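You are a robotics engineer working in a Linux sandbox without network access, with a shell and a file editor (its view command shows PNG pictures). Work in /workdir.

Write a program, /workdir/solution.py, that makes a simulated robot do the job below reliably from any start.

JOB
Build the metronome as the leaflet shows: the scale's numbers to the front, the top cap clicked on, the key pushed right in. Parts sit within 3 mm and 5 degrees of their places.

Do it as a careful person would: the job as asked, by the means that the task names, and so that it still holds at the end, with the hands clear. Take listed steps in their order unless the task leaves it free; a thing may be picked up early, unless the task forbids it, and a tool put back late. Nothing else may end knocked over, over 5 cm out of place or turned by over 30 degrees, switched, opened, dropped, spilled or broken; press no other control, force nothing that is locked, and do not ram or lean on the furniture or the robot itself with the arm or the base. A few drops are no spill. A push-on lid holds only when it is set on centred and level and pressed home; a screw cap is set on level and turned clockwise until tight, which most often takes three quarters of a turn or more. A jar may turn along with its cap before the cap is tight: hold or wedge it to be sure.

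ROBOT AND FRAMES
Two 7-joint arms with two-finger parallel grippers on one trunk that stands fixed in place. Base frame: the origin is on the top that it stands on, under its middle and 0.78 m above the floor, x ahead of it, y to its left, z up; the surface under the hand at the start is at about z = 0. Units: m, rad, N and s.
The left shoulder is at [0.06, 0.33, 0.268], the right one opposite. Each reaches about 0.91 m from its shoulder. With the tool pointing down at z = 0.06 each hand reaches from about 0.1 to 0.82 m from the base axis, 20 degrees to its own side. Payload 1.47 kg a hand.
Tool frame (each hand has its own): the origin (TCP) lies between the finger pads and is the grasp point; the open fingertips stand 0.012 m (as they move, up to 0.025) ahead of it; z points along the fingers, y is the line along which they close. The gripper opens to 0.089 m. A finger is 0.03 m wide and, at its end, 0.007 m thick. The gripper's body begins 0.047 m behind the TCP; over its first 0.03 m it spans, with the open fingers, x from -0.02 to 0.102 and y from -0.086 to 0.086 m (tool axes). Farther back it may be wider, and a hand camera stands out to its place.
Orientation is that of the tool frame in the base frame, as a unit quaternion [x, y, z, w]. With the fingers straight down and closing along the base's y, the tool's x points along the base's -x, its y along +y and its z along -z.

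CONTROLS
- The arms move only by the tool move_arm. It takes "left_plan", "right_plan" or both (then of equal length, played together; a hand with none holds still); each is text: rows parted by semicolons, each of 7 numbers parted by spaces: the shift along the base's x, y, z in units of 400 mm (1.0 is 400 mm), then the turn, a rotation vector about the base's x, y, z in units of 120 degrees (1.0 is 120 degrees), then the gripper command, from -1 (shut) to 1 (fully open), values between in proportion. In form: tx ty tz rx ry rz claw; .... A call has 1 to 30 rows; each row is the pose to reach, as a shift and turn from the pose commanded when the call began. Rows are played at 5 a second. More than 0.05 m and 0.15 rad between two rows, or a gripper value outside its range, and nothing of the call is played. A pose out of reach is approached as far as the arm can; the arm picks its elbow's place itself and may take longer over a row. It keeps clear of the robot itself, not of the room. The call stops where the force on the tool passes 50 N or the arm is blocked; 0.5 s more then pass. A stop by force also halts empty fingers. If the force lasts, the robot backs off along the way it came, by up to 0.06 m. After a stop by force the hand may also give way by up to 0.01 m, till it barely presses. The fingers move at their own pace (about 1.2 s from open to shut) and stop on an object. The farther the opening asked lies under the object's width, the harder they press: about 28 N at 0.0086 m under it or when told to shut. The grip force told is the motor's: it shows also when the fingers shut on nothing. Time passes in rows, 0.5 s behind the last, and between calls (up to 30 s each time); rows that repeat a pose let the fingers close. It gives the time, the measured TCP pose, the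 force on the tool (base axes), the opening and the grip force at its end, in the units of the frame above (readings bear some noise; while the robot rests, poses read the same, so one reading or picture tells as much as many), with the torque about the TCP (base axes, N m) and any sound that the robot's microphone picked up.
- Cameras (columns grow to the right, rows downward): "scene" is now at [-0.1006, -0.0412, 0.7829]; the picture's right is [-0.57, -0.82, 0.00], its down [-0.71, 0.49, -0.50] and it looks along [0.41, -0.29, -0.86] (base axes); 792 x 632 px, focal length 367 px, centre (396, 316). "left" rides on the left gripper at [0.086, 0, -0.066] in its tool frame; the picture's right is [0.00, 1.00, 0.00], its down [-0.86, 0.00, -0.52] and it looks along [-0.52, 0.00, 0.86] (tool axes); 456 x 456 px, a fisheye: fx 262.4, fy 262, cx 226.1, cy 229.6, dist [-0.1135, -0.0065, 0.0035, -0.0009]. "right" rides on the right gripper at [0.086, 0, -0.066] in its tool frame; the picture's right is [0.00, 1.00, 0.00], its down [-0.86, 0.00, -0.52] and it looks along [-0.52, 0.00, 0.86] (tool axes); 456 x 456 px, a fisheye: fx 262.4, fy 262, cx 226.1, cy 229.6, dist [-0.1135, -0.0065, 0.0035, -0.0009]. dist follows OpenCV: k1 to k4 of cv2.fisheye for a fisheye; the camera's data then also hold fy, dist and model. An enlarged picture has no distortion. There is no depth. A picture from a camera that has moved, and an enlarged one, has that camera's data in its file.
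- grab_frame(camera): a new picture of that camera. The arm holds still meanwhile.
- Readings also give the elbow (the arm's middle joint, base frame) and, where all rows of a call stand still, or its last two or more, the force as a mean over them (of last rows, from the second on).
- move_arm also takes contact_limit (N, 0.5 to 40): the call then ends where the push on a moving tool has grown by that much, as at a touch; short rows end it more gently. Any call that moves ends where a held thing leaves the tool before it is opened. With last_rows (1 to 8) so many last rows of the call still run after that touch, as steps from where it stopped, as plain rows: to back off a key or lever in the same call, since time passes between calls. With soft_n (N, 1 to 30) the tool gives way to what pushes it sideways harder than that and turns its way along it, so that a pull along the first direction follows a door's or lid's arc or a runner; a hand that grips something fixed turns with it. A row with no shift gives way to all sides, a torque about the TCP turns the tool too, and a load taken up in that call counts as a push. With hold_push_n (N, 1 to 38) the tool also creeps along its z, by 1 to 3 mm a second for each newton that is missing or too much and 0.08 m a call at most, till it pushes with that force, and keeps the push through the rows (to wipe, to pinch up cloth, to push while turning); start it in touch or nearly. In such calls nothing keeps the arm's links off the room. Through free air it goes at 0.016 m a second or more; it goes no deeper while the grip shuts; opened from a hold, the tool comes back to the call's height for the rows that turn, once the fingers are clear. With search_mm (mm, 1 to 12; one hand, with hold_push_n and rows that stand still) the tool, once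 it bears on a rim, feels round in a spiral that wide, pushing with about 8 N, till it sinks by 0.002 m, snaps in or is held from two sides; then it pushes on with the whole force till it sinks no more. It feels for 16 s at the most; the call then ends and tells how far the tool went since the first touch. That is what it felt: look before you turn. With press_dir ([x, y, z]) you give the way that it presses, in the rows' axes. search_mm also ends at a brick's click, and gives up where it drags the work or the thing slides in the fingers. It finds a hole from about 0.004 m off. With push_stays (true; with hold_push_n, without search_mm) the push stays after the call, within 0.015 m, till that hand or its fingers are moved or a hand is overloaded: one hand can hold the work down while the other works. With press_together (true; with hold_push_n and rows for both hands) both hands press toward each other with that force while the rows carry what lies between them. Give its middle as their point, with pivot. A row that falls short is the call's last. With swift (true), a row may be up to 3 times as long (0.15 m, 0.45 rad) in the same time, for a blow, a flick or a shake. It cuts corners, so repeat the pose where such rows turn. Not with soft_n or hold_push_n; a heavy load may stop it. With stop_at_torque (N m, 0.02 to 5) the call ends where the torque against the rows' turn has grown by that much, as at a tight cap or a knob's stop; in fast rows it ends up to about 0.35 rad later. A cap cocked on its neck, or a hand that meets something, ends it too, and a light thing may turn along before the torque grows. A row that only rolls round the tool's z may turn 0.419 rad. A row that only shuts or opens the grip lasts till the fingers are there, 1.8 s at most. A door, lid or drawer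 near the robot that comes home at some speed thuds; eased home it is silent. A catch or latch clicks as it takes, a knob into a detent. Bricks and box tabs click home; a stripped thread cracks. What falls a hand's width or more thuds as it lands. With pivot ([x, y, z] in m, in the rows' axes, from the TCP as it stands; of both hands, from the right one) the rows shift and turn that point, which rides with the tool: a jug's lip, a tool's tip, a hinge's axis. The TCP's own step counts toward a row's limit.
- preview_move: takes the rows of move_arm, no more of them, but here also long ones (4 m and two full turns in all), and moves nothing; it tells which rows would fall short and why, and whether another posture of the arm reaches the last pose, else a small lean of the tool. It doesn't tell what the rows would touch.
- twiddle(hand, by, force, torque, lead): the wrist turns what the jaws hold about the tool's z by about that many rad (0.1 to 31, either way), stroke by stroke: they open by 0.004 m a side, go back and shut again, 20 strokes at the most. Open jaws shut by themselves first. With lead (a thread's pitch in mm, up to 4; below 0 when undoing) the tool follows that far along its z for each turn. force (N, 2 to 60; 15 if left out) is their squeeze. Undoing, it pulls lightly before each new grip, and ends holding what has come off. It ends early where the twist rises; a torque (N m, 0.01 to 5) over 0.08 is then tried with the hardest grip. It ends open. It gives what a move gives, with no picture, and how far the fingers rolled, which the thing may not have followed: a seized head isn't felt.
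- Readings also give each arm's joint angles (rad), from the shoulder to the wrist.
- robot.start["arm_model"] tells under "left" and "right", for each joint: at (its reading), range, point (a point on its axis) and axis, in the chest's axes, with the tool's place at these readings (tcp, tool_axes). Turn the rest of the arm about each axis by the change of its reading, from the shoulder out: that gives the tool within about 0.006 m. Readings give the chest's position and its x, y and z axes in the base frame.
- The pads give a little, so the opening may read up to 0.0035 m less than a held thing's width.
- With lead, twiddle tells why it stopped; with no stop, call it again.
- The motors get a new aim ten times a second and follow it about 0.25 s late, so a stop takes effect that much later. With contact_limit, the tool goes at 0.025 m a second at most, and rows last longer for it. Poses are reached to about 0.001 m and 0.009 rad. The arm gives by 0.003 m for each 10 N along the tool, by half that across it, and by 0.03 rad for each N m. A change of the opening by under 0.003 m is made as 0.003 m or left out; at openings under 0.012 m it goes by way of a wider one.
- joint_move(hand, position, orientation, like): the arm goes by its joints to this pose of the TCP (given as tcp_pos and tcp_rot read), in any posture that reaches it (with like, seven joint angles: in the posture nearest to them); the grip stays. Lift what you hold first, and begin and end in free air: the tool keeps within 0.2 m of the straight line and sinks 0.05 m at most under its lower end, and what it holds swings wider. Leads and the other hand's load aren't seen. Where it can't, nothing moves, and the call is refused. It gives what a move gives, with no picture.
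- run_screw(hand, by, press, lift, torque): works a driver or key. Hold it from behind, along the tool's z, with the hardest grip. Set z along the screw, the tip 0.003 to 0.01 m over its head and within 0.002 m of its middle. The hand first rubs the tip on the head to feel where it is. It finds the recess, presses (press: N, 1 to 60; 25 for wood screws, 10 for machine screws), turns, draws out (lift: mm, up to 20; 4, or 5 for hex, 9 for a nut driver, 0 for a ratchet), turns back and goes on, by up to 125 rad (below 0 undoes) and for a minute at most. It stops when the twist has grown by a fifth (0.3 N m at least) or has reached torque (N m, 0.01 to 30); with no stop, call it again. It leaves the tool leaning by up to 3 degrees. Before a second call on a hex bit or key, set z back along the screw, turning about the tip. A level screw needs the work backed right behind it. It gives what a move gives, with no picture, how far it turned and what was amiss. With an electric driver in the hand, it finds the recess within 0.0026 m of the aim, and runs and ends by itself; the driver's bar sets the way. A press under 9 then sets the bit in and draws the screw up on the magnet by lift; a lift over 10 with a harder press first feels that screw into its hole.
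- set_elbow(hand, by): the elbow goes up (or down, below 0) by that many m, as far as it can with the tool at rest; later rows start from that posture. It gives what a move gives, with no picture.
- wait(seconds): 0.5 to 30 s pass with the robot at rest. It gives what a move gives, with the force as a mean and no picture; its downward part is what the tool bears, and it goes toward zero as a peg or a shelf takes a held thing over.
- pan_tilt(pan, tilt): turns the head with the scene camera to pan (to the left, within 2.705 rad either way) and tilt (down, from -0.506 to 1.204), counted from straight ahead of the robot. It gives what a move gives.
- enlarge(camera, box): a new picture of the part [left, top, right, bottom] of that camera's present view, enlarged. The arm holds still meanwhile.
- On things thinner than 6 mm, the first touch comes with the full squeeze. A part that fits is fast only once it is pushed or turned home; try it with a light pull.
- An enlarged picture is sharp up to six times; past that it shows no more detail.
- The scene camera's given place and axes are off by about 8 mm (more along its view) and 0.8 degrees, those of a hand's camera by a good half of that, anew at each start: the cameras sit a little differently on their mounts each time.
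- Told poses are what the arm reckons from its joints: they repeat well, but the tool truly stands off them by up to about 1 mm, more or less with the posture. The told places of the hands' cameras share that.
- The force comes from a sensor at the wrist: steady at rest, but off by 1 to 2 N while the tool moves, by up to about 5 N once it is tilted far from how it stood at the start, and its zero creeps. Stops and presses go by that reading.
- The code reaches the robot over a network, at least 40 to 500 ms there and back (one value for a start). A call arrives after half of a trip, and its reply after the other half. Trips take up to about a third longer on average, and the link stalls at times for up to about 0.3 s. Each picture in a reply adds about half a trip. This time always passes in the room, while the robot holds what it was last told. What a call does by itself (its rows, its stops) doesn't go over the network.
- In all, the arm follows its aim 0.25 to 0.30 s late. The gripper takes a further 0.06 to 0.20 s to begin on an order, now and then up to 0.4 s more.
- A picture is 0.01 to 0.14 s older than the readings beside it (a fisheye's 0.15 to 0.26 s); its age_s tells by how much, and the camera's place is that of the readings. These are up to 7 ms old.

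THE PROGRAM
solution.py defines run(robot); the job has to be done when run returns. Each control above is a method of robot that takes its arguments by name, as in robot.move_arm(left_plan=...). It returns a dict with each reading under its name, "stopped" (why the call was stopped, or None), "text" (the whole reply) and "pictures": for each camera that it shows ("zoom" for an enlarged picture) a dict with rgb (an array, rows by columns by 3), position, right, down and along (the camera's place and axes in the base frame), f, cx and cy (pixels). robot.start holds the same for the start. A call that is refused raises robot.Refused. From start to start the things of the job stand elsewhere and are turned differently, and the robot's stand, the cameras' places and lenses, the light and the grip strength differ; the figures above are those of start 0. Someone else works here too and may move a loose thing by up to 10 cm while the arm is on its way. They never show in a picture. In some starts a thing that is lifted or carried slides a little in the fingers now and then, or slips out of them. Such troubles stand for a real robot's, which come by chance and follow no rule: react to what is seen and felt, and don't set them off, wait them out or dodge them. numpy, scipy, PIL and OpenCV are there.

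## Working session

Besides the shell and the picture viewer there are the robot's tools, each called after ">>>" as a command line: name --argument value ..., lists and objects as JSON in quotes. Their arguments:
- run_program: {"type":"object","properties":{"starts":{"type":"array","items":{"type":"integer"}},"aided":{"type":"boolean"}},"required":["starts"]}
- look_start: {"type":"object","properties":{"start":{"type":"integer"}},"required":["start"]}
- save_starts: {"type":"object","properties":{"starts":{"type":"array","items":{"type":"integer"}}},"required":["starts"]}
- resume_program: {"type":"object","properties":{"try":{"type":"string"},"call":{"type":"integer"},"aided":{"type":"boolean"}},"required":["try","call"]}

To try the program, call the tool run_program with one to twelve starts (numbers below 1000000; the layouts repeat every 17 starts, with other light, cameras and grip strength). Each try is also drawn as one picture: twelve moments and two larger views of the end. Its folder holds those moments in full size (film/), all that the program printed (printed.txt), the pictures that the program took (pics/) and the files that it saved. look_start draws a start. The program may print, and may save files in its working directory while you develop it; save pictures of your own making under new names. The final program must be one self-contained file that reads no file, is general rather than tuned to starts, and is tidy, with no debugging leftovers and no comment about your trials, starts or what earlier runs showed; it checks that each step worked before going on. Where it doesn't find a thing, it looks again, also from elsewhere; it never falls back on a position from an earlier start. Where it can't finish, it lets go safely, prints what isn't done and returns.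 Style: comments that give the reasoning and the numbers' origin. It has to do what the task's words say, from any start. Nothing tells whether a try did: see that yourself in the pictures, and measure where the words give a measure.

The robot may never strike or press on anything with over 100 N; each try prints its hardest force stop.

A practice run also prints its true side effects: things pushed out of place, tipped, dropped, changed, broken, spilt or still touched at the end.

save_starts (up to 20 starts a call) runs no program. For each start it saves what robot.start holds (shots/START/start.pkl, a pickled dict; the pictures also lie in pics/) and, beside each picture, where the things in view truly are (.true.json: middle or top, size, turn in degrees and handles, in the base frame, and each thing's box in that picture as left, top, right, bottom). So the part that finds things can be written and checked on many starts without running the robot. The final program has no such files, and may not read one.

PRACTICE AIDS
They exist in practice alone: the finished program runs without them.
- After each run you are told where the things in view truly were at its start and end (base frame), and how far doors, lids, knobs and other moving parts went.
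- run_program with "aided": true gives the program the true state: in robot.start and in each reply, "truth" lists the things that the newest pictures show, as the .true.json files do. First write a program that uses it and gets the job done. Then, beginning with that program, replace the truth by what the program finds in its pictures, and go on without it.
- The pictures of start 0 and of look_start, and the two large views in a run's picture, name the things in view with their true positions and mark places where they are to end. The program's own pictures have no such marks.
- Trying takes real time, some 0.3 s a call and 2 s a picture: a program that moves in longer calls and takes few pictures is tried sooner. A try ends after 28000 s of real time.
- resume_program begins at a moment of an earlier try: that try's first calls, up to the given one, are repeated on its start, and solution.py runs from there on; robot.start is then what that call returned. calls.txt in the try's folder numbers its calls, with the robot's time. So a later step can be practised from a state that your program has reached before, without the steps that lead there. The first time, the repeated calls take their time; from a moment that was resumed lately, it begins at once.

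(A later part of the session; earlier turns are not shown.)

```bash
cd /workdir && cat src/e_vision.py src/f_camera.py
```

```text
# -------------------------------------------------------------------- vision

def camera_pose(picture):
    pose = shift(*picture["position"])
    axes = np.array([picture["right"], picture["down"], picture["along"]]).T
    pose[:3, :3] = Rotation.from_matrix(axes).as_matrix()
    return pose


def sample(image, pixels):
    pixels = pixels.astype(np.float32)
    return cv2.remap(image, pixels[..., 0], pixels[..., 1], cv2.INTER_LINEAR,
                     borderMode=cv2.BORDER_REPLICATE)


class View:
    """An enlarged picture, with the tool's pose and the camera's mount on it."""

    def __init__(self, picture, tool, mount, arms):
        self.rgb, self.focal = picture["rgb"], picture["f"]
        self.centre = np.array([picture["cx"], picture["cy"]]) - 0.5
        self.tool, self.mount = tool, mount
        self.from_side = len(arms) > 1
        self.hands = [(hand_shape(arm.opening), arm.pose) for arm in arms]
        # The root brings edges in the shade up to those in the light.
        self.image = cv2.GaussianBlur(np.sqrt((self.rgb.astype(np.float32) + 4) / 259), (0, 0), 0.8)
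        self.directions = directions(self.image)

    @property
    def camera(self):
        return self.tool @ self.mount

    def project(self, points):
        local = apply(inv(self.camera), points)
        return self.focal * local[..., :2] / np.maximum(local[..., 2:], 1e-6) + self.centre

    def shows(self, points, screens=()):
        pixels = self.project(points)
        shown = ((pixels > 4) & (pixels < np.array(self.rgb.shape[1::-1]) - 5)).all(axis=1)
        for shape, pose in [*self.hands, *screens]:
            back = inv(pose)
            shown[shown] = ~shape.hides(apply(back, points[shown]), place_of(back @ self.camera))
        return shown

    def edges(self, shape, pose, screens=()):
        """The shape's edge points that this picture would show."""
        edges = shape.outline(place_of(inv(pose) @ self.camera))
        return edges[self.shows(apply(pose, edges[:, :3]), screens)]

    def match(self, shape, pose, reach, screens=()):
        """Seeks an edge in the picture within reach of each seen edge point."""
        edges = self.edges(shape, pose, screens)
        return Matches(self, edges, pose, reach) if len(edges) > 3 else None


class Matches:
    """For edge points of a shape, the lines in a picture that they belong on."""

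    def __init__(self, view, edges, pose, reach):
        self.view, self.points = view, edges[:, :3]
        pixels = view.project(apply(pose, self.points))
        along = unit(view.project(apply(pose, self.points + 0.1 * MM * edges[:, 3:])) - pixels)
        self.normals = along[:, ::-1] * (1, -1)
        depth = apply(inv(view.camera) @ pose, self.points)[:, 2]
        self.pixel = depth / view.focal                 # a pixel's size at each point
        span = np.maximum(reach / self.pixel, 2.0)[:, None]
        steps = np.arange(-np.ceil(span.max()) - 2, np.ceil(span.max()) + 3)
        across = pixels[:, None] + steps[None, :, None] * self.normals[:, None]
        # Averaging along the edge takes out the grain.
        strips = [sample(view.image, across + side * along[:, None])
                  for side in np.linspace(-3, 3, 5)]
        slope = norm(np.gradient(np.mean(strips, axis=0), axis=1), axis=2)
        before, here, after = slope[:, :-2], slope[:, 1:-1], slope[:, 2:]
        steps = steps[1:-1]
        peaks = (here >= before) & (here > after) & (np.abs(steps) <= span)
        best = (peaks * here * np.exp(-(steps / span) ** 2)).argmax(axis=1)
        pick = np.arange(len(best)), best
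        bend = np.maximum(2 * here[pick] - before[pick] - after[pick], 1e-9)
        offset = steps[best] + np.clip((after[pick] - before[pick]) / (2 * bend), -0.5, 0.5)
        self.targets = pixels + offset[:, None] * self.normals
        # An edge counts as far as it stands out from the grain and runs the right way.
        strength = (peaks * here)[pick] ** 2
        lengthwise = (norm(strips[-1] - strips[0], axis=2)[:, 1:-1][pick] / 6) ** 2
        self.trust = strength / (strength + 8 * lengthwise + 0.008 ** 2)

    def misses(self, pose):
        """How far each point lies off its line, in m at the thing."""
        pixels = self.view.project(apply(pose, self.points))
        return ((pixels - self.targets) * self.normals).sum(axis=1) * self.pixel


def fit(arrange, spreads, start, reaches=(3, 2, 1.2, 0.8, 0.8)):
    """Finds the numbers that lay shapes on the edges in pictures.

    arrange(numbers) gives a list of (view, shape, pose, screens). spreads tells
    how far from zero each number is expected, and reaches how far edges are
    sought in each round, in mm; start is the first guess, in spreads. Returns the
    numbers and the share of the edge points that lie on an edge in the end.
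    """
    scaled = start

    def misses(scaled):
        return np.concatenate([found.misses(item[2]) for found, item
                               in zip(matches, arrange(scaled * spreads)) if found])

    for reach in reaches:
        matches = [view.match(shape, pose, reach * MM, screens)
                   for view, shape, pose, screens in arrange(scaled * spreads)]
        if not any(matches):
            return scaled * spreads, 0.0
        trust = np.concatenate([found.trust for found in matches if found])
        # An edge is known to half a pixel, and its bevel adds a fifth of a mm.
        noise = np.hypot(np.concatenate([found.pixel for found in matches if found]) / 2, 0.2 * MM)
        miss = misses(scaled)
        slopes = np.stack([(misses(scaled + step) - miss) / 0.01
                           for step in 0.01 * np.eye(len(scaled))], axis=1)
        change = np.zeros(len(scaled))
        for _ in range(4):
            scale = np.maximum(noise, reach * MM / 3)
            weights = trust / (1 + ((miss + slopes @ change) / scale) ** 2)
            # Neighbours on an edge err alike: about ten count as one.
            weighted = slopes.T * weights / (10 * scale ** 2)
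            change = -np.linalg.solve(weighted @ slopes + np.eye(len(scaled)),
                                      weighted @ miss + scaled)
        scaled = scaled + change
    return scaled * spreads, np.mean(trust * np.exp(-(misses(scaled) / (2.5 * noise)) ** 2))


def directions(image):
    """For each pixel, which way an edge runs there and how clearly.

    A direction is given by its doubled angle, which is the same for light on
    dark and dark on light.
    """
    dy, dx = np.gradient(image, axis=(0, 1))
    doubled = np.dstack([(dy * dy - dx * dx).sum(axis=2), (-2 * dx * dy).sum(axis=2)])
    return doubled / ((dx * dx + dy * dy).sum(axis=2, keepdims=True) + 0.02 ** 2)


def doubled(tangents):
    angle = 2 * np.arctan2(tangents[..., 1], tangents[..., 0])
    return np.stack([np.cos(angle), np.sin(angle)], axis=-1)


def guesses(views, shape, pose, spreads, screens, about, count):
    """The likeliest of many random changes to a pose, in spreads.

    The best of each lot, judged on blurred pictures, are scattered again, more
    narrowly and with less blur.
    """
    seen = [(view, view.edges(shape, pose, screens)) for view in views if count]
    seen = [(view, edges[::len(edges) // 100 + 1]) for view, edges in seen if len(edges)]
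    if not seen:
        return []

    def placed(points, changes):
        turns = Rotation.from_rotvec((changes * spreads)[:, 3:]).as_matrix()
        points = apply(inv(about) @ pose, points) @ turns.transpose(0, 2, 1)
        return apply(about, points + (changes * spreads)[:, None, :3])

    def ranked(changes, blur):
        score = 0
        for view, edges in seen:
            pixels = view.project(placed(edges[:, :3], changes))
            tangents = view.project(placed(edges[:, :3] + MM * edges[:, 3:], changes)) - pixels
            width = max(blur * view.focal / norm(place_of(about) - place_of(view.camera)), 1.0)
            field = sample(cv2.GaussianBlur(view.directions, (0, 0), width), pixels)
            score = score + (field * doubled(tangents)).sum(axis=(1, 2))
        return changes[np.argsort(-score)]

    chance, blur, scatter = np.random.default_rng(0), max(spreads[:3].max() / 4, 1.3 * MM), 0.2
    changes = ranked(chance.normal(0, 1.3, (2500, 6)), blur)
    while blur > MM:
        blur *= 0.55
        changes = ranked(np.repeat(changes[:100], 15, axis=0) + chance.normal(0, scatter, (1500, 6)), blur)
        scatter *= 0.55
    points, chosen = placed(seen[0][1][:, :3], changes), []
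    while len(changes) and len(chosen) < count:
        chosen.append(changes[0])
        apart = np.abs(points - points[0]).max(axis=(1, 2)) > 3 * MM
        changes, points = changes[apart], points[apart]
    return chosen


def fit_pose(views, shape, pose, spreads, screens=(), about=None, tries=0):
    """Refines a pose, from itself and from so many tries further off.

    spreads are three shifts (mm) and three turns (degrees) in the frame about, by
    default the shape's own. Returns the pose and its share of edges found.
    """
    about = pose if about is None else about
    within = inv(about) @ pose
    spreads = np.array(spreads) * np.repeat([MM, DEG], 3)

    def arrange(numbers):
        there = about @ nudge(numbers[:6]) @ within
        return [(view, shape, shift(*numbers[6:] * view.from_side) @ there, screens) for view in views]

    starts = [np.zeros(6)] + guesses(views, shape, pose, spreads, screens, about, tries)
    if any(view.from_side for view in views):
        # The two arms agree to about a mm, so the left camera may show it shifted by that.
        spreads, starts = np.r_[spreads, [0.8 * MM] * 3], np.pad(starts, ((0, 0), (0, 3)))
    # Of two fits that are about as good, the nearer one is the likelier.
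    numbers, share = max((fit(arrange, spreads, start) for start in starts),
                         key=lambda result: result[1] - 0.01 * norm(result[0] / (spreads + 1e-9)))
    return about @ nudge(numbers[:6]) @ within, share


def sweep(view, shape, middle, half_size, stances, count, before=None):
    """The likeliest poses of a shape in one of the stances, in a level area around middle.

    The picture is laid flat at each height where the shape has level edges.
    There the edges look the same wherever the shape stands, so that one
    correlation tries all places. What an earlier view before shows too counts less.
    """
    cell = max(1.2 * norm(place_of(view.camera) - middle) / view.focal, 0.7 * MM)
    margin = int(max(norm(apply(stance, shape.points())[:, :2], axis=1).max() for stance in stances) / cell) + 5
    xs, ys = (np.arange(-int(half / cell) - margin, int(half / cell) + margin + 1) * cell
              for half in half_size)
    grid = np.stack(np.meshgrid(xs, ys, 0.0), axis=-1).reshape(-1, 3) + middle

    @lru_cache(maxsize=None)
    def field(view, height):
        pixels = view.project(grid + (0, 0, height)).reshape(len(ys), len(xs), 2)
        inside = ((pixels > 1) & (pixels < np.array(view.rgb.shape[1::-1]) - 2)).all(axis=2)
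        return directions(sample(view.image, pixels)) * inside[..., None]

    def scores(view, stamps):
        return cv2.GaussianBlur(sum(cv2.matchTemplate(field(view, height), stamp, cv2.TM_CCORR)
                                    for height, stamp in stamps.items()), (0, 0), 0.7)

    found = []
    for stance in stances:
        edges = shape.outline(apply(inv(stance), place_of(view.camera) - middle))
        edges = np.c_[apply(stance, edges[:, :3]), edges[:, 3:] @ stance[:3, :3].T]
        edges = edges[np.abs(edges[:, 5]) < 0.7]
        cells = np.round(edges[:, :2] / cell).astype(int) + margin
        heights = np.where(np.abs(edges[:, 5]) < 0.01, edges[:, 2].round(3), 4 * (edges[:, 2] / 4).round(3))
        stamps = {height: np.zeros((2 * margin + 1, 2 * margin + 1, 2), np.float32) for height in heights}
        for height, (column, row), angle in zip(heights, cells, doubled(edges[:, 3:])):
            stamps[height][row, column] += angle / len(edges)
        score = scores(view, stamps)
        if before:
            score -= 0.7 * np.maximum(cv2.dilate(scores(before, stamps), np.ones((3, 3))), 0)
        rows, columns = np.nonzero(score == cv2.dilate(score, np.ones((9, 9))))
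        for index in np.argsort(-score[rows, columns])[:count]:
            row, column = rows[index], columns[index]
            place = middle + np.array([xs[column + margin], ys[row + margin], 0])
            found.append((score[row, column], shift(*place) @ stance))
    poses = []
    for _, pose in sorted(found, key=lambda item: -item[0]):
        if all(norm(place_of(pose) - place_of(other)) > 4 * MM
               or norm(turn_of(inv(other) @ pose)) > 20 * DEG for other in poses):
            poses.append(pose)
            if len(poses) == count:
                break
    return poses


class Camera:
    """The camera on a hand. The other hand may be in its view, too."""

    def __init__(self, robot, arm, *other):
        self.robot, self.arm, self.arms = robot, arm, (arm, *other)
        self.lens = robot.start["pictures"][arm.side]
        self.told_mount = inv(arm.pose) @ camera_pose(self.lens)
        self.mount = self.told_mount

    def look(self, points, margin=0.0):
        """An enlarged picture that holds the points, with a margin round them."""
        lens = self.lens
        local = apply(inv(self.arm.pose @ self.mount), points)
        angle = np.minimum(np.arccos(unit(local)[:, 2]), 1.1)
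        radius = angle * np.polyval([*lens["dist"][::-1], 1], angle ** 2)
        pixels = lens["f"] * radius[:, None] * unit(local[:, :2]) + (lens["cx"], lens["cy"])
        size = np.array(lens["rgb"].shape[1::-1])
        extra = lens["f"] * margin / norm(local, axis=1).mean()
        low, high = pixels.min(axis=0) - extra, pixels.max(axis=0) + extra
        # No smaller than a sixth, past which nothing is gained, and off the fisheye's rim.
        middle = np.clip((low + high) / 2, size / 7, size * 6 / 7)
        low = np.maximum(np.minimum(low, middle - size / 12), size / 20)
        high = np.minimum(np.maximum(high, middle + size / 12), size * 19 / 20)
        box = [int(round(number)) for number in (*low, *high)]
        picture = self.robot.enlarge(camera=self.arm.side, box=box)["pictures"]["zoom"]
        # The picture's data give the tool's pose more finely than the readings do.
        tool = camera_pose(picture) @ inv(self.told_mount)
        return View(picture, tool, self.mount, self.arms)

    def calibrate(self, sightings, points):
        """Finds the mount with which all sightings of one fixed thing agree.

        Each sighting is a view and the pose at which it showed the thing.
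        Returns the thing's true pose and the worst view's miss in pixels.
        """
        targets = [view.project(apply(pose, points)) for view, pose in sightings]
        first, mount = sightings[0][1], self.mount
        level = shift(first[0, 3], first[1, 3], BOARD_TOP) @ turn(z=yaw_of(first))
        # The mount's stated error; the thing is level on the board as far as the arm is true.
        spreads = np.array([4 * MM] * 3 + [0.5 * DEG] * 3 + [20 * MM, 20 * MM, 0.4 * MM]
                           + [0.15 * DEG, 0.15 * DEG, 3 * DEG])

        def misses(scaled):
            numbers, parts = scaled * spreads, []
            for (view, _), target in zip(sightings, targets):
                view.mount = self.mount = mount @ nudge(numbers[:6])
                parts.append(view.project(apply(level @ nudge(numbers[6:]), points)) - target)
            return np.array(parts)

        scaled = least_squares(lambda scaled: np.r_[misses(scaled).ravel(), scaled],
                               np.zeros(12), loss="soft_l1").x
        return level @ nudge((scaled * spreads)[6:]), norm(misses(scaled), axis=2).mean(axis=1).max()
```

```bash
cd /workdir && cat src/g_bench.py
```

```text
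# --------------------------------------------------------------------- bench

CLEAR = 10 * MM         # kept from all things on the way: rows cut corners by a few mm
TIGHT = 2 * MM          # the least room that the hand is lowered into: twice its error
MOST_LEAN = 66 * DEG    # of the hand: any further, and its cable socket would touch the mat


class Bench:
    """What stands where: for keeping the hand clear and telling what hides what."""

    def __init__(self, robot):
        self.shoulder = np.add(robot.start["chest position"],
                               robot.start["arm_model"]["right"]["point"][0])
        # The arm keeps its hand 80 mm from the axes of the arms' columns and of the head's post.
        self.trunk, (x, y, z) = Shape().barrel((0, 0, 0), (0, 0, 800), 80), self.shoulder / MM
        for side in (y, -y):
            self.trunk.barrel((x, side, 0), (x, side, z + 50), 80)
        self.kit = make_kit()
        self.fittings, self.surroundings = fittings_shape(), surroundings_shape()
        self.board = None

    def __getitem__(self, name):
        return next(part for part in self.kit if part.name == name)

    def loose(self):
        return [part for part in self.kit if not part.fitted]

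    def put(self, part, pose):
        """Gives the part a new pose. What is fitted on it goes along."""
        for other in self.kit:
            if other.base is part and other.fitted and part.pose is not None:
                self.put(other, pose @ inv(part.pose) @ other.pose)
        part.pose = pose

    def in_holder(self, part, pose):
        """Whether the part is in its holder at this pose, either way up."""
        return (part.holder is not None and np.sin(tilt_of(pose)) < 10 * DEG
                and norm(apply(self.board @ part.holder - pose, part.middle)) < 8 * MM)

    def things(self, *without):
        return [(self.fittings, self.board)] + [(part.shape, part.pose) for part in self.kit
                                                if part.pose is not None and part not in without]

    def gap(self, points, enough, *without):
        """How far the points are from the nearest thing, up to enough."""
        for shape, pose in [(self.surroundings, self.board), (self.trunk, np.eye(4)), *self.things(*without)]:
            enough = shape.gap(apply(inv(pose), points), enough)
        return enough

    def rest_yaw(self, tool):
        """The yaw at which the wrist is unwound there: the camera faces away from the shoulder."""
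        outward = place_of(tool) - self.shoulder
        return 0.8 * np.arctan2(outward[1], outward[0])

    def winding(self, tool):
        """How far the wrist is wound. Wound far to the right, the elbow swings toward the head."""
        return wrap(yaw_of(tool) - self.rest_yaw(tool), middle=20 * DEG)

    def spare_reach(self, tool):
        """By how much the arm could fold further at this pose.

        The wrist joint lies 0.247 m behind the TCP and 0.076 m aside, toward the
        shoulder. The elbow's stop keeps it 0.134 m from there.
        """
        shoulder = apply(inv(tool), self.shoulder)
        return np.hypot(norm(shoulder[:2]) - 0.076, shoulder[2] + 0.247) - 0.134

    def height(self, points):
        """How far the lowest of the points is over the board or, beside it, the table."""
        over_board = (np.abs(apply(inv(self.board), points)[:, :2]) < np.add(BOARD_HALF, TIGHT)).all(axis=1)
        return (points[:, 2] - BOARD_TOP * over_board).min()

    def room_for(self, part, grip, pose):
        """The open hand's clearance at the part, were it there, and on its way up."""
        tool, gap = pose @ grip.pose, CLEAR
        if np.pi - tilt_of(tool) > MOST_LEAN or self.spare_reach(tool) < 8 * MM:
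            return 0.0
        skin = apply(tool, hand_skin(grip.opening)) + (0, 0, 4.5 * MM * grip.low)
        if self.height(skin) < TIGHT:
            return 0.0
        for rise in (0, 0.015, 0.03, 0.05):
            if gap > TIGHT:
                gap = self.gap(skin + (0, 0, rise), gap, part)
        return gap

    def takes(self, part, pose, grips):
        """Yields the ways to take the part at pose: their worth, the grip and the twin pose."""
        for grip in grips:
            for twin in part.twins:
                room = self.room_for(part, grip, pose @ twin)
                if room > TIGHT:
                    # Room counts most, then a sure grip, then an unwound wrist.
                    ends = [pose @ twin] + [part.goal(roll=-grip.roll)] * (not grip.makeshift)
                    wound = sum(self.winding(end @ grip.pose) ** 2 for end in ends)
                    # On a fallen part both fingers should reach down alike, with the wrist well up.
                    _, uneven, down = np.abs((pose @ twin @ grip.pose)[2, :3])
                    awkward = (10 * uneven + 2 * max(0.7 - down, 0)) * grip.makeshift
                    yield min(room, 6 * MM) / MM - grip.rank - wound / 6 - awkward, grip, pose @ twin

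    def free_places(self, part, rests):
        """Poses on the mat where the part could lie well apart, the nearest first."""
        places = [self.board @ shift(x, y) for x in (-0.04, -0.01, 0.02) for y in np.arange(-0.3, 0.31, 0.04)]
        for place in sorted(places, key=lambda place: norm(place_of(place) - apply(part.pose, part.middle))):
            for pose in [place @ spin @ rest for rest in rests for spin in spins(12)]:
                on_board = np.abs(apply(inv(self.board) @ pose, part.shape.corners)[:, :2]) < BOARD_HALF
                if on_board.all() and self.gap(apply(pose, part.shape.points()), 2 * CLEAR, part) > 1.5 * CLEAR:
                    yield pose

    def tipped(self, part, grip, place):
        """The pose in which the part is let go at the place.

        Where the hand would lean by over 45 degrees, a squat part is set on its edge
        and drops the rest of the way: they all right themselves from 50 degrees.
        """
        fingers = (place @ grip.pose)[:3, 2]
        excess = np.arccos(np.clip(-fingers[2], -1, 1)) - 45 * DEG
        if part.holder is not None or tilt_of(place) > DEG or excess < DEG:
            return place
        spin = turn(*unit(np.cross(fingers, (0, 0, -1))) * min(excess, 50 * DEG)) @ moved_to(place, (0, 0, 0))
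        return shift(*apply(place, part.middle * (1, 1, 0))) @ part.resting(spin)

    def plan(self, part):
        """The part's next move: the grip, its twin pose, and the place to take it to (None: its seat).

        The search goes backward from the seat: first to places where it stands
        upright, then to places where it lies, and can be taken for those.
        """
        seated = part.at_seat()
        leads = {grip: None for grip in part.grips if not grip.makeshift and self.room_for(
            part, grip, part.goal(roll=part.next_roll() if seated else -grip.roll)) > TIGHT}
        takes = [take[1:] for take in sorted(self.takes(part, part.pose, leads if seated else part.grips),
                                             key=lambda take: -take[0])]
        for grip, pose in takes:
            if grip in leads and (not seated or norm(turn_of(inv(part.goal()) @ pose)) < 12 * DEG):
                return grip, pose, None
        upright = ([self.board @ part.holder @ spin for spin in spins(max(len(part.twins), 2))]
                   if part.holder_shape else self.free_places(part, part.rests[:1]))
        for places in (upright, self.free_places(part, part.rests)) if takes and not seated else ():
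            onward = list(leads)
            for place in places:
                if any(worth + grip.rank * (grip.makeshift or grip.low) > 4
                       for worth, grip, _ in self.takes(part, place, onward)):
                    for grip in set(part.grips) - set(leads):
                        if self.room_for(part, grip, self.tipped(part, grip, place)) > 2 * TIGHT:
                            leads[grip] = self.tipped(part, grip, place)
                if any(grip in leads for grip, _ in takes[:3]) and not part.holder_shape:
                    break
            for grip, pose in takes:
                if grip in leads:
                    return grip, pose, leads[grip]
        raise Trouble("the hand can't get at the %s" % part.name)


class Hand:
    """The working hand: goes round things, and keeps track of what it holds."""

    def __init__(self, robot, bench):
        self.arm, self.bench = Arm(robot, "right"), bench
        self.part = None        # the part in the fingers
        self.grip = None        # the grip on it
        self.width = None       # the opening on it
        self.source = None      # where it was taken
        self.taken = None       # its pose in the tool's frame as it was taken
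        self.hold = None        # and as it was last seen

    def route(self, goal):
        """Rows that lead round or over things to goal, no higher than they must."""
        bench, start = self.bench, self.arm.aim
        swing = bench.rest_yaw(goal) + bench.winding(goal) - self.arm.wound_yaw()
        if self.part:
            skin = np.vstack([hand_skin(self.width), apply(self.hold, self.part.shape.points())])
        else:
            skin = np.vstack([hand_skin(self.arm.opening), hand_skin(self.arm.asked)])

        def gap(pose):
            points = apply(pose, skin)
            return bench.gap(points, min(CLEAR, bench.height(points)), self.part)

        ends, known = [(end[:2, 3], gap(end)) for end in (start, goal)], {}

        def clear(pose):
            """Close to an end of the way, it may be as tight as it is there."""
            least = min(there + norm(pose[:2, 3] - place) / 4 for place, there in ends)
            return bench.spare_reach(pose) > 2 * MM and gap(pose) > min(least, CLEAR) - 1.5 * MM

        def passable(first, last, by):
            key = (first.tobytes(), last.tobytes())
            if key not in known:
                poses = rows_between(first, last, 0.012, by)
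                known[key] = all(map(clear, poses[::-5] + poses))
            return known[key]

        plumb = [hand_pose((0, 0, 0), yaw_of(end)) for end in (start, goal)]

        def legs(stop, out, back):
            first, last = at_height(start, out), at_height(goal, back)
            if stop is None:
                return [(start, first, 0), (first, last, swing), (last, goal, 0)]
            top = max(out, back)
            corners = [start, first] + [moved_to(end, (*stop, height)) for end, height in (
                (start, out), (start, top), (plumb[0], top), (plumb[1], top), (goal, top), (goal, back))]
            corners += [last, goal]
            return list(zip(corners, corners[1:], (0, 0, 0, 0, swing, 0, 0, 0, 0)))

        def cost(way):
            """Height counts double: a part that slips should not fall far."""
            return len(way) * 0.007 + sum(norm((a - b)[:3, 3] * (1, 1, 2)) for a, b, _ in way)

        # The wrist turns on the way or, where there is no room for that, at a stop.
        stops = [None, start[:2, 3], goal[:2, 3]] + [
            apply(bench.board, (-0.03, y, 0))[:2] for y in np.arange(-0.3, 0.31, 0.1)]
        heights = [end[2, 3] + rise for end in (start, goal)
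                   for rise in (0, 0.015, 0.03, 0.06, 0.1, 0.15, 0.22, 0.3)]
        for way in sorted((legs(stop, out, back) for stop in stops
                           for out in heights for back in heights), key=cost):
            if all(passable(*leg) for leg in way[-1:] + way):
                return [pose for first, last, by in way if by or not np.allclose(first, last)
                        for pose in rows_between(first, last, 0.025, by) + [last]]
        raise Trouble("there is no clear way for the hand")

    def play(self, poses, **options):
        """Plays rows; returns whether they all ran. Raises if the part is lost."""
        stopped = self.arm.play(poses, **options)
        note("stop", stopped) if stopped else None
        if self.part:
            self.part.pose = self.arm.pose @ self.hold
            if "left the tool" in (stopped or "") or self.arm.opening < self.width / 2:
                part, self.part = self.part, None
                part.last_held, part.pose = part.pose, None
                raise Trouble("the %s slipped out of the fingers" % part.name)
        return not stopped

    def travel(self, goal):
        self.arm.trim()
        if not self.play(self.route(goal) + [goal]):
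            raise Trouble("the arm was stopped on its way")
        note("aim", inv(self.arm.aim) @ self.arm.pose) if norm(place_of(self.arm.aim) - place_of(self.arm.pose)) > 1.5 * MM else None

    def slide(self, goal, step=0.012, rest=0, **options):
        """Goes straight to goal; returns whether it got there."""
        return self.play(rows_between(self.arm.aim, goal, step) + [goal] * rest, **options)

    def slide_by(self, way, step=0.012, rest=0, **options):
        return self.slide(shift(*way) @ self.arm.aim, step, rest, **options)

    def close_on(self, part, grip):
        self.arm.grip(0.0)
        # The pads give by up to 3.5 mm.
        if not max(grip.width - 4 * MM, grip.width / 3) < self.arm.opening < grip.width + 3 * MM:
            raise Trouble("the fingers shut to %.1f mm on the %s" % (self.arm.opening / MM, part.name))
        self.part, self.grip, self.width, self.source = part, grip, self.arm.opening, part.pose
        self.taken = self.hold = inv(self.arm.pose) @ part.pose

    def open(self, opening):
        self.part = None
        self.arm.grip(opening)

    def draw_off(self):
        """Opens the empty fingers a little and rises to where they can open fully."""
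        self.open(max(self.arm.opening + 0.006, 0.02))
        skin = apply(self.arm.aim, hand_skin(FULL_OPENING))
        rise = max(np.arange(0.03, 0.13, 0.015), key=lambda rise: self.bench.gap(skin + (0, 0, rise), CLEAR))
        self.slide_by((0, 0, rise), 0.005, contact_limit=8)


class Helper:
    """The left hand: it watches from the side, and keeps the loose plinth from sliding away from the key."""

    # Rolled by 35 degrees, its camera sees the plinth, the hand clears the case,
    # and the shut fingers meet the plinth's side with an edge.
    ROLLED = turn(x=-35 * DEG) @ hand_pose((0, 0, 0), np.pi)

    def __init__(self, robot):
        self.arm, self.trail, self.touching = Arm(robot, "left"), [], False
        self.way = self.free = None

    def park(self):
        """Out of the right arm's way, passing in front of the lamp."""
        self.arm.set_opening(0)
        for place in ((0.24, self.arm.aim[1, 3], 0.46), (0.26, 0.26, 0.48)):
            if self.arm.move(moved_to(self.arm.aim, place)):
                raise Trouble("the left arm was stopped on its way")

    def watch(self, board):
        self.arm.move(board @ shift(0, 0.52, 0.44) @ self.ROLLED, rest=4)
        note("watch", self.arm.joints, np.array(self.arm.reply["left_elbow"]) / MM)

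    def set_against(self, plinth):
        near = plinth @ shift(0, 0.078, 0.008) @ self.ROLLED @ shift(z=-finger_reach(0))
        for pose in (moved_to(self.arm.aim, (0.23, 0.1, 0.3)), shift(-0.05, 0.03, 0.1) @ near, near):
            self.trail.append(self.arm.aim)
            if self.arm.move(pose, 0.025, rest=2):
                raise Trouble("the left arm was stopped on its way")
        self.trail.append(near)
        self.way, self.free = -plinth[:3, 1], self.arm.force
        if not self.arm.move(shift(*0.02 * self.way) @ near, 0.7 * MM, contact_limit=2.5):
            raise Trouble("the left hand found no plinth")
        self.touching = True

    def push_back(self, push, reply):
        """Takes up two thirds of the key's push; the plinth's friction on the mat holds the rest."""
        if self.touching:
            self.arm.read(reply)
            missing = 0.67 * push - (self.free - self.arm.force) @ self.way
            if abs(missing) > 1.5:
                self.arm.move(shift(*0.3 * MM * missing * self.way) @ self.arm.aim)
            note("back", push, missing, (self.free - self.arm.force) @ self.way, self.arm.pose[1, 3] / MM)

    def withdraw(self):
        self.touching = False
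        while self.trail:
            self.arm.move(self.trail.pop(), 0.025, rest=1)
```

```bash
cd /workdir && cat src/h_eyes.py
```

```text
# ---------------------------------------------------------------------- eyes

SURE = 0.55             # true fits find over half of their edges
FOUND = 0.42            # chance fits of all but the smallest part find a third at the most
GLIMPSED = 0.3          # enough where a part is known to be, though partly hidden
STANDING = (4, 4, 0.5, 0.3, 0.3, 5)     # spreads for a part that stands on the mat
IN_HAND = (2, 1, 2, 0.7, 1.5, 1)        # and for one in the fingers, in the tool's axes
# For looking over the board: the y looked at, the distance and the hand's yaw.
LOOKOUTS = ((-0.2, 0.48, -90), (0.2, 0.38, -90), (0.03, 0.4, 90), (0.25, 0.3, 90),
            (-0.15, 0.42, 90), (-0.3, 0.42, 0), (0, 0.45, 0))


def best(results):
    return max(results, key=lambda result: result[1], default=(None, 0.0))


class Eyes:
    """Takes the camera round, and keeps the parts' poses on the bench up to date."""

    def __init__(self, robot, bench, hand, helper):
        self.bench, self.hand, self.arm = bench, hand, hand.arm
        self.camera, self.side = Camera(robot, self.arm), Camera(robot, helper.arm, self.arm)
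        self.first_views = []   # of the board, before anything was moved

    def fly(self, place, yaw, lean=0):
        """A move high over the bench, for as long as nothing is known of it."""
        goal = hand_pose(place, yaw * DEG, lean * DEG)
        rows = rows_between(self.arm.aim, goal, swing=yaw * DEG - self.arm.wound_yaw())
        if self.arm.play(rows + [goal] * 2):
            raise Trouble("the arm was stopped on its way")

    def calibrate(self):
        plinth = self.bench["plinth"]

        def sight(view, middle, half_size, stances):
            return best(fit_pose([view], plinth.shape, pose, (5, 5, 5, 0.5, 0.5, 2))
                        for pose in sweep(view, plinth.shape, middle, half_size, stances, 3))

        self.fly((0.2, -0.65, 0.33), -130)
        self.fly((0.29, -0.33, 0.33), -90, 20)
        view = self.camera.look([(0.1, -0.58, 0), (0.45, -0.08, 0)])
        first, share = sight(view, np.array([0.28, -0.33, BOARD_TOP]), (0.12, 0.2), headings(range(-20, 21, 4)))
        sightings, shares = [(view, first)], [share]
        for yaw, lean in ((110, 20), (90, -10), (30, 0), (-60, -10), (-150, 0)):
            place = (*first[:2, 3], 0.25) - 0.1 * hand_pose((0, 0, 0), yaw * DEG, lean * DEG)[:3, 2] * (1, 1, 0)
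            self.fly(place, yaw, lean)
            view = self.camera.look(apply(first, plinth.shape.corners), 0.03)
            pose, share = sight(view, place_of(first), (0.03, 0.03), [turn(z=yaw_of(first))])
            sightings.append((view, pose))
            shares.append(share)
        board, miss = self.camera.calibrate(sightings, np.array(rectangle((-60, 60), (-60, 60), 14)) * MM)
        note("board", board, "miss", miss, np.array(shares) * 100)
        self.bench.board = plinth.pose = board

    def calibrate_side(self):
        """Corrects the left camera's mount, so that it shows the plinth where the right one does."""
        plinth = self.bench["plinth"]
        view = self.side.look(plinth.corners(), 0.04)
        pose, share = fit_pose([view], plinth.shape, plinth.pose, (8, 8, 8, 0.4, 0.4, 0.4), tries=6)
        note("side", inv(plinth.pose) @ pose, share)
        if share > GLIMPSED:
            self.side.mount = inv(view.tool) @ plinth.pose @ inv(pose) @ view.camera

    def side_view(self, part, points):
        """For a slim part, a list with the left camera's picture of the points.

        The right camera lies in the plane between the fingers, and so can hardly
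        tell how such a part has slid or swung in that plane.
        """
        calibrated = self.side.mount is not self.side.told_mount
        return [self.side.look(points, 0.025)] if part.slim and calibrated else []

    def look_at(self, point, distance, half_size, yaw=-90, slant=0):
        """Takes the empty hand to where it sees the point, from about that side."""
        self.arm.set_opening(FULL_OPENING)
        skin = hand_skin(FULL_OPENING)
        for change in (0, 20, -20, 45, -45, 90, -90, 135, -135, 180):
            for lean in (18 - slant, 18 - slant / 2, 5, -10):
                pose = hand_pose((0, 0, 0), (yaw + change) * DEG, lean * DEG)
                # Past the fingers, the view is free round a line 18 degrees off the tool's axis.
                seen = place_of(self.camera.mount) + apply(turn(y=-18 * DEG), (0, 0, distance))
                pose = moved_to(pose, point - apply(pose, seen))
                if (self.bench.spare_reach(pose) > 0.02 and self.bench.winding(pose) > -150 * DEG
                        and self.bench.gap(apply(pose, skin), 3 * CLEAR) > 2 * CLEAR):
                    self.hand.travel(pose)
                    return self.camera.look([point], half_size)
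        raise Trouble("there is no place to look from")

    def search(self, view, part, middle, half_size, lost):
        """The part's likeliest pose round middle, and its share of edges found."""
        bench = self.bench
        screens = bench.things(*lost)
        likely = [part.pose] if part.fitted else [part.goal()] if part.tries and part.base.fitted else []
        for pose in likely + ([] if part.holder is None else [bench.board @ part.holder]):
            if view.shows(apply(pose, part.shape.corners)).all():
                views = [view] + self.side_view(part, apply(pose, part.shape.corners))
                pose, share = fit_pose(views, part.shape, pose, part.play, screens, tries=3)
                note("likely", part.name, inv(bench.board) @ pose, share)
                if share > FOUND:
                    return pose, 1.0
        if part.holder is not None:
            return None, 0.0

        def stands_free(pose):
            """What seems to stand within another thing is a part of that."""
            inside = min(part.shape.gap(apply(inv(pose) @ there, shape.points()), CLEAR)
                         for shape, there in screens)
            return min(inside, bench.gap(apply(pose, part.shape.corners), CLEAR, *lost) / 3) > -1.5 * MM

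        yaws = np.arange(-40, 41, 4) if part.fitted else np.arange(0, 360 / len(part.twins), 8)
        poses = sweep(view, part.shape, np.r_[middle[:2], BOARD_TOP], half_size, headings(yaws), 8)
        return best(result for result in (fit_pose([view], part.shape, pose, STANDING) for pose in poses)
                    if stands_free(result[0]))

    def survey(self, parts):
        """Looks over the board, from one place after another, till the parts are found."""
        bench, views = self.bench, []
        found = {part: (None, 0.0) for part in parts}
        for y, distance, yaw in LOOKOUTS:
            lost = [part for part in parts if found[part][1] < SURE]
            if not lost and len(views) >= 3:
                break
            middle = apply(bench.board, (-0.02, y, 0))
            views.append(self.look_at(middle, distance, 0.5 * distance, yaw))
            for part in sorted(lost, key=lambda part: -part.size):
                pose, share = self.search(views[-1], part, middle, (0.14, 0.4 * distance), lost)
                note("find", part.name, inv(bench.board) @ pose, share) if share > 0.4 else None
                if share > max(found[part][1], FOUND):
                    found[part] = pose, share
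                    bench.put(part, pose)
                if found[part][1]:
                    lost.remove(part)
        self.first_views = self.first_views or views
        for part in parts:
            if not part.fitted:
                part.pose, part.astray = found[part][0], False
        part = bench.loose()[0]
        # After a mishap, the part whose turn it is gets a closer look.
        if found[part][1] < (SURE if part.tries < 2 else 1) or part.doubts > 1:
            self.hunt(part, views)

    def look_round(self, part):
        """Close views of the part from over it and from three sides."""
        middle = apply(part.pose, part.middle)
        return [self.look_at(middle, 0.19 + part.size / 2, 0.03 + 0.6 * part.size, yaw, slant)
                for yaw, slant in ((-90, 0), (-110, 35), (0, 35), (110, 35))]

    def leads(self, part, views):
        """Yields poses at which a part that may have fallen seems to be, the likeliest first."""
        if part.pose is not None:
            yield part.pose
        lists = [sweep(view, part.shape, apply(self.bench.board, (-0.02, y, 0)), (0.45 * distance,) * 2,
                       part.stances(), 40, before)
                 for view, before, (y, distance, _) in zip(views, self.first_views, LOOKOUTS)]
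        if part.last_held is not None:
            lists.sort(key=lambda poses: norm(apply(poses[0], part.middle) - place_of(part.last_held)))
        for poses in zip(*lists):
            yield from poses

    def make_out(self, part, views):
        """The pose near the part's own that fits the views best, however it lies, and its share."""
        screens, floor = self.bench.things(part), np.r_[apply(part.pose, part.middle)[:2], BOARD_TOP]

        def refine(pose, share_of_spreads):
            longest = pose[:3, np.ptp(part.shape.corners, axis=0).argmax()]
            about = shift(*apply(pose, part.middle)) @ turn(z=np.arctan2(longest[1], longest[0]))
            spreads = share_of_spreads * np.array([part.size / MM / 10, 4, 12, 12, 12, 5])
            return fit_pose(views, part.shape, pose, spreads, screens, about, 2)

        starts = [part.pose] + sweep(views[0], part.shape, floor, (0.04, 0.04), part.stances(), 5)
        results = [refine(start, 1) for start in starts]
        if part.name == "scale":        # it may even have landed on its foot
            results += [fit_pose(views, part.shape, shift(*floor) @ heading, (12, 12, 0.5, 1, 1, 25), screens, tries=2)
                        for heading in headings((0, 90))]
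        pose = best(refine(best(results)[0] @ spin, 0.5) for spin in part.look_alikes)[0]
        if len(part.twins) > 2:         # it is round: the y axis is laid level, for the fingers to close along
            pose = pose @ turn(z=np.arctan2(pose[2, 1], pose[2, 0]))
        return refine(pose, 0.15)

    def hunt(self, part, views):
        """Follows up one lead after another, till the part is made out."""
        surveyed, visited, results = part.pose, [], []
        for part.pose in self.leads(part, views):
            middle = apply(part.pose, part.middle)
            if all(norm(middle - other) > 0.03 for other in visited):
                visited.append(middle)
                try:
                    results.append(self.make_out(part, self.look_round(part)))
                    note("hunt", part.name, middle / MM, apply(results[-1][0], part.middle) / MM, tilt_of(results[-1][0]) / DEG, results[-1][1])
                except Trouble:
                    continue
                if results[-1][1] > SURE or len(results) == 6:
                    break
        pose, share = best(results)
        part.pose, part.doubts = surveyed, 0
        if share > FOUND and (surveyed is None or cdist(
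                apply(pose, part.shape.corners), part.corners()).min(axis=1).max() > 4 * MM):
            part.pose, part.astray, part.tumbled = pose, True, True

    def read_scale(self, scale):
        """Tells by the print which face of a scale that has tumbled is its front, and which end its top.

        The back is blank, and so are the lowest 30 mm of the front.
        """
        views = self.look_round(scale)
        strip = np.array([[(-2, y, z) for y in np.arange(-6, 6.1, 0.5)] for z in np.arange(34, 146, 0.5)]) * MM

        def evidence(pose):
            total = 0
            for view in views:
                if unit(place_of(view.camera) - apply(pose, scale.middle)) @ pose[:3, 0] < -0.25:
                    grey = sample(view.rgb.mean(axis=2).astype(np.float32) + 4, view.project(apply(pose, strip)))
                    marks = np.abs(cv2.GaussianBlur(grey, (0, 0), 1.2) / cv2.blur(grey, (3, 21)) - 1).mean(axis=1)
                    # Print varies the brightness by 4 percent and more, a blank face by under one.
                    shown = view.shows(apply(pose, strip[:, 12]), self.bench.things(scale))
                    total += (np.minimum(marks[shown], 0.04) - 0.015).sum()
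            # With nothing else to go by, its foot lies nearest to where the foot was.
            far = norm(place_of(pose) - place_of(scale.pose if scale.last_held is None else scale.last_held))
            note("print", total, far)
            return total - far

        scale.pose = max((scale.pose @ flip @ spin for flip in flips(75) for spin in spins(2)), key=evidence)

    def see(self, part, turns=(np.eye(4),)):
        """Measures a part from where the hand is."""
        view = self.camera.look(part.corners(), 0.015)
        pose, share = best(fit_pose([view], part.shape, part.pose @ spin,
                                    STANDING if part.holder is None else part.play,
                                    self.bench.things(part), tries=3) for spin in turns)
        note("see", part.name, inv(part.pose) @ pose, share)
        # A fit that has wandered far may have found a few edges of a part that is further off still.
        if share < (0.4 if norm(place_of(pose) - place_of(part.pose)) < 4 * MM else SURE):
            part.doubts += 1
            raise Trouble("the %s is not where it was" % part.name)
        part.pose = pose

    def see_held(self, views=None, must=True):
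        """Measures how the part lies in the fingers: it may have slid down or swung."""
        hand, part = self.hand, self.hand.part
        views = views or [self.camera.look(part.corners(), 0.02)] + self.side_view(part, part.corners())
        tool, screens = views[0].tool, self.bench.things(part)
        pads = tool @ shift(z=0.012)
        pose, share = fit_pose(views, part.shape, tool @ hand.taken, IN_HAND, screens, pads, 3)
        slid, slid_share = fit_pose(views, part.shape, shift(z=-0.012) @ tool @ hand.taken,
                                    (1, 1, 9, 0.7, 1.5 if part.name == "key" else 5, 1), screens,
                                    hand_pose(place_of(pads), yaw_of(tool)), 4)
        if slid_share > share + 0.06 and norm(place_of(pose) - place_of(slid)) > 3 * MM:
            pose, share, hand.taken = slid, slid_share, inv(tool) @ slid
            note("SLID")
        note("held", part.name, inv(tool @ hand.hold) @ pose, share, slid_share)
        if share > GLIMPSED + 0.05:
            part.pose, hand.hold = pose, inv(tool) @ pose
            hand.taken = hand.hold if part.slim else hand.taken
        elif must:
            raise Trouble("the %s can't be made out in the fingers" % part.name)

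    def line_up(self, part, mouth, seen):
        """Measures the held part and the thing seen in the same pictures. mouth: where it is to go in."""
        both = [*part.corners(), *seen.corners()]
        views = [self.camera.look(both, 0.008), *self.side_view(part, both),
                 self.camera.look([apply(mouth, part.nose), apply(part.pose, part.nose)], 0.03)]
        self.see_held(views)
        screens = self.bench.things(seen) if seen in self.bench.kit else [(part.shape, part.pose)]
        pose, share = fit_pose(views, seen.shape, seen.pose, np.multiply(seen.play, 0.7), screens, tries=3)
        note("base", seen.name, inv(seen.pose) @ pose, share)
        if share < GLIMPSED:
            raise Trouble("the %s is not where it was" % seen.name)
        if part.name != "case":     # which hides too much of the plinth for a close measure
            self.bench.put(seen, pose)

    def inspect(self, part):
        """Measures a part on its seat, and those by it, from two sides. Returns them."""
        names = {"scale": [], "rod": ["movement", "scale"], "case": [],
                 "weight": ["plinth", "movement", "scale", "rod"]}
        things = [self.bench[name] for name in names.get(part.name, [part.base.name])] + [part]
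        size = max(thing.size for thing in things)
        middle = np.minimum(apply(part.pose, part.middle), (1, 1, 0.11 if part.slim else 1))
        views = [self.look_at(middle, 0.19 + size / 2, 0.02 + 0.6 * size, yaw, 40) for yaw in part.sides]
        views += self.side_view(part, np.vstack([thing.corners() for thing in things]))
        for thing in things:
            screens = self.bench.things(thing)
            pose, share = fit_pose(views, thing.shape, thing.pose, thing.play, screens, tries=4)
            if thing is part:
                # It may also stand proud of its seat.
                proud = fit_pose(views, part.shape, part.goal(5 * MM), np.add(part.play, 2), screens, tries=4)
                note("proud", inv(part.goal()) @ proud[0], proud[1])
                pose, share = proud if proud[1] > share + 0.1 else (pose, share)
            note("check", thing.name, inv(thing.goal() if thing.base else self.bench.board) @ pose, share)
            if share > GLIMPSED:
                self.bench.put(thing, pose)
            elif thing is part or thing.name in ("scale", "rod"):
                thing.fitted = False
                raise Trouble("the %s is not on its seat" % thing.name)
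        return things

    def see_weight(self):
        """Measures the weight through the case's window. Returns whether it was made out."""
        plinth, weight = self.bench["plinth"], self.bench["weight"]
        close = self.look_at(place_of(weight.ideal()), 0.26, 0.04, 165, 30)
        wide = self.camera.look(plinth.corners(), 0.02)
        self.bench.put(plinth, fit_pose([wide], plinth.shape, plinth.pose, plinth.play,
                                        self.bench.things(plinth), tries=3)[0])
        weight.pose, share = fit_pose([close], weight.shape, weight.ideal(), (2.5, 2.5, 0.2, 1, 1, 0), tries=4)
        note("window", weight.off_centre() / MM, share)
        return share > 0.6 * GLIMPSED       # it is dark in there
```

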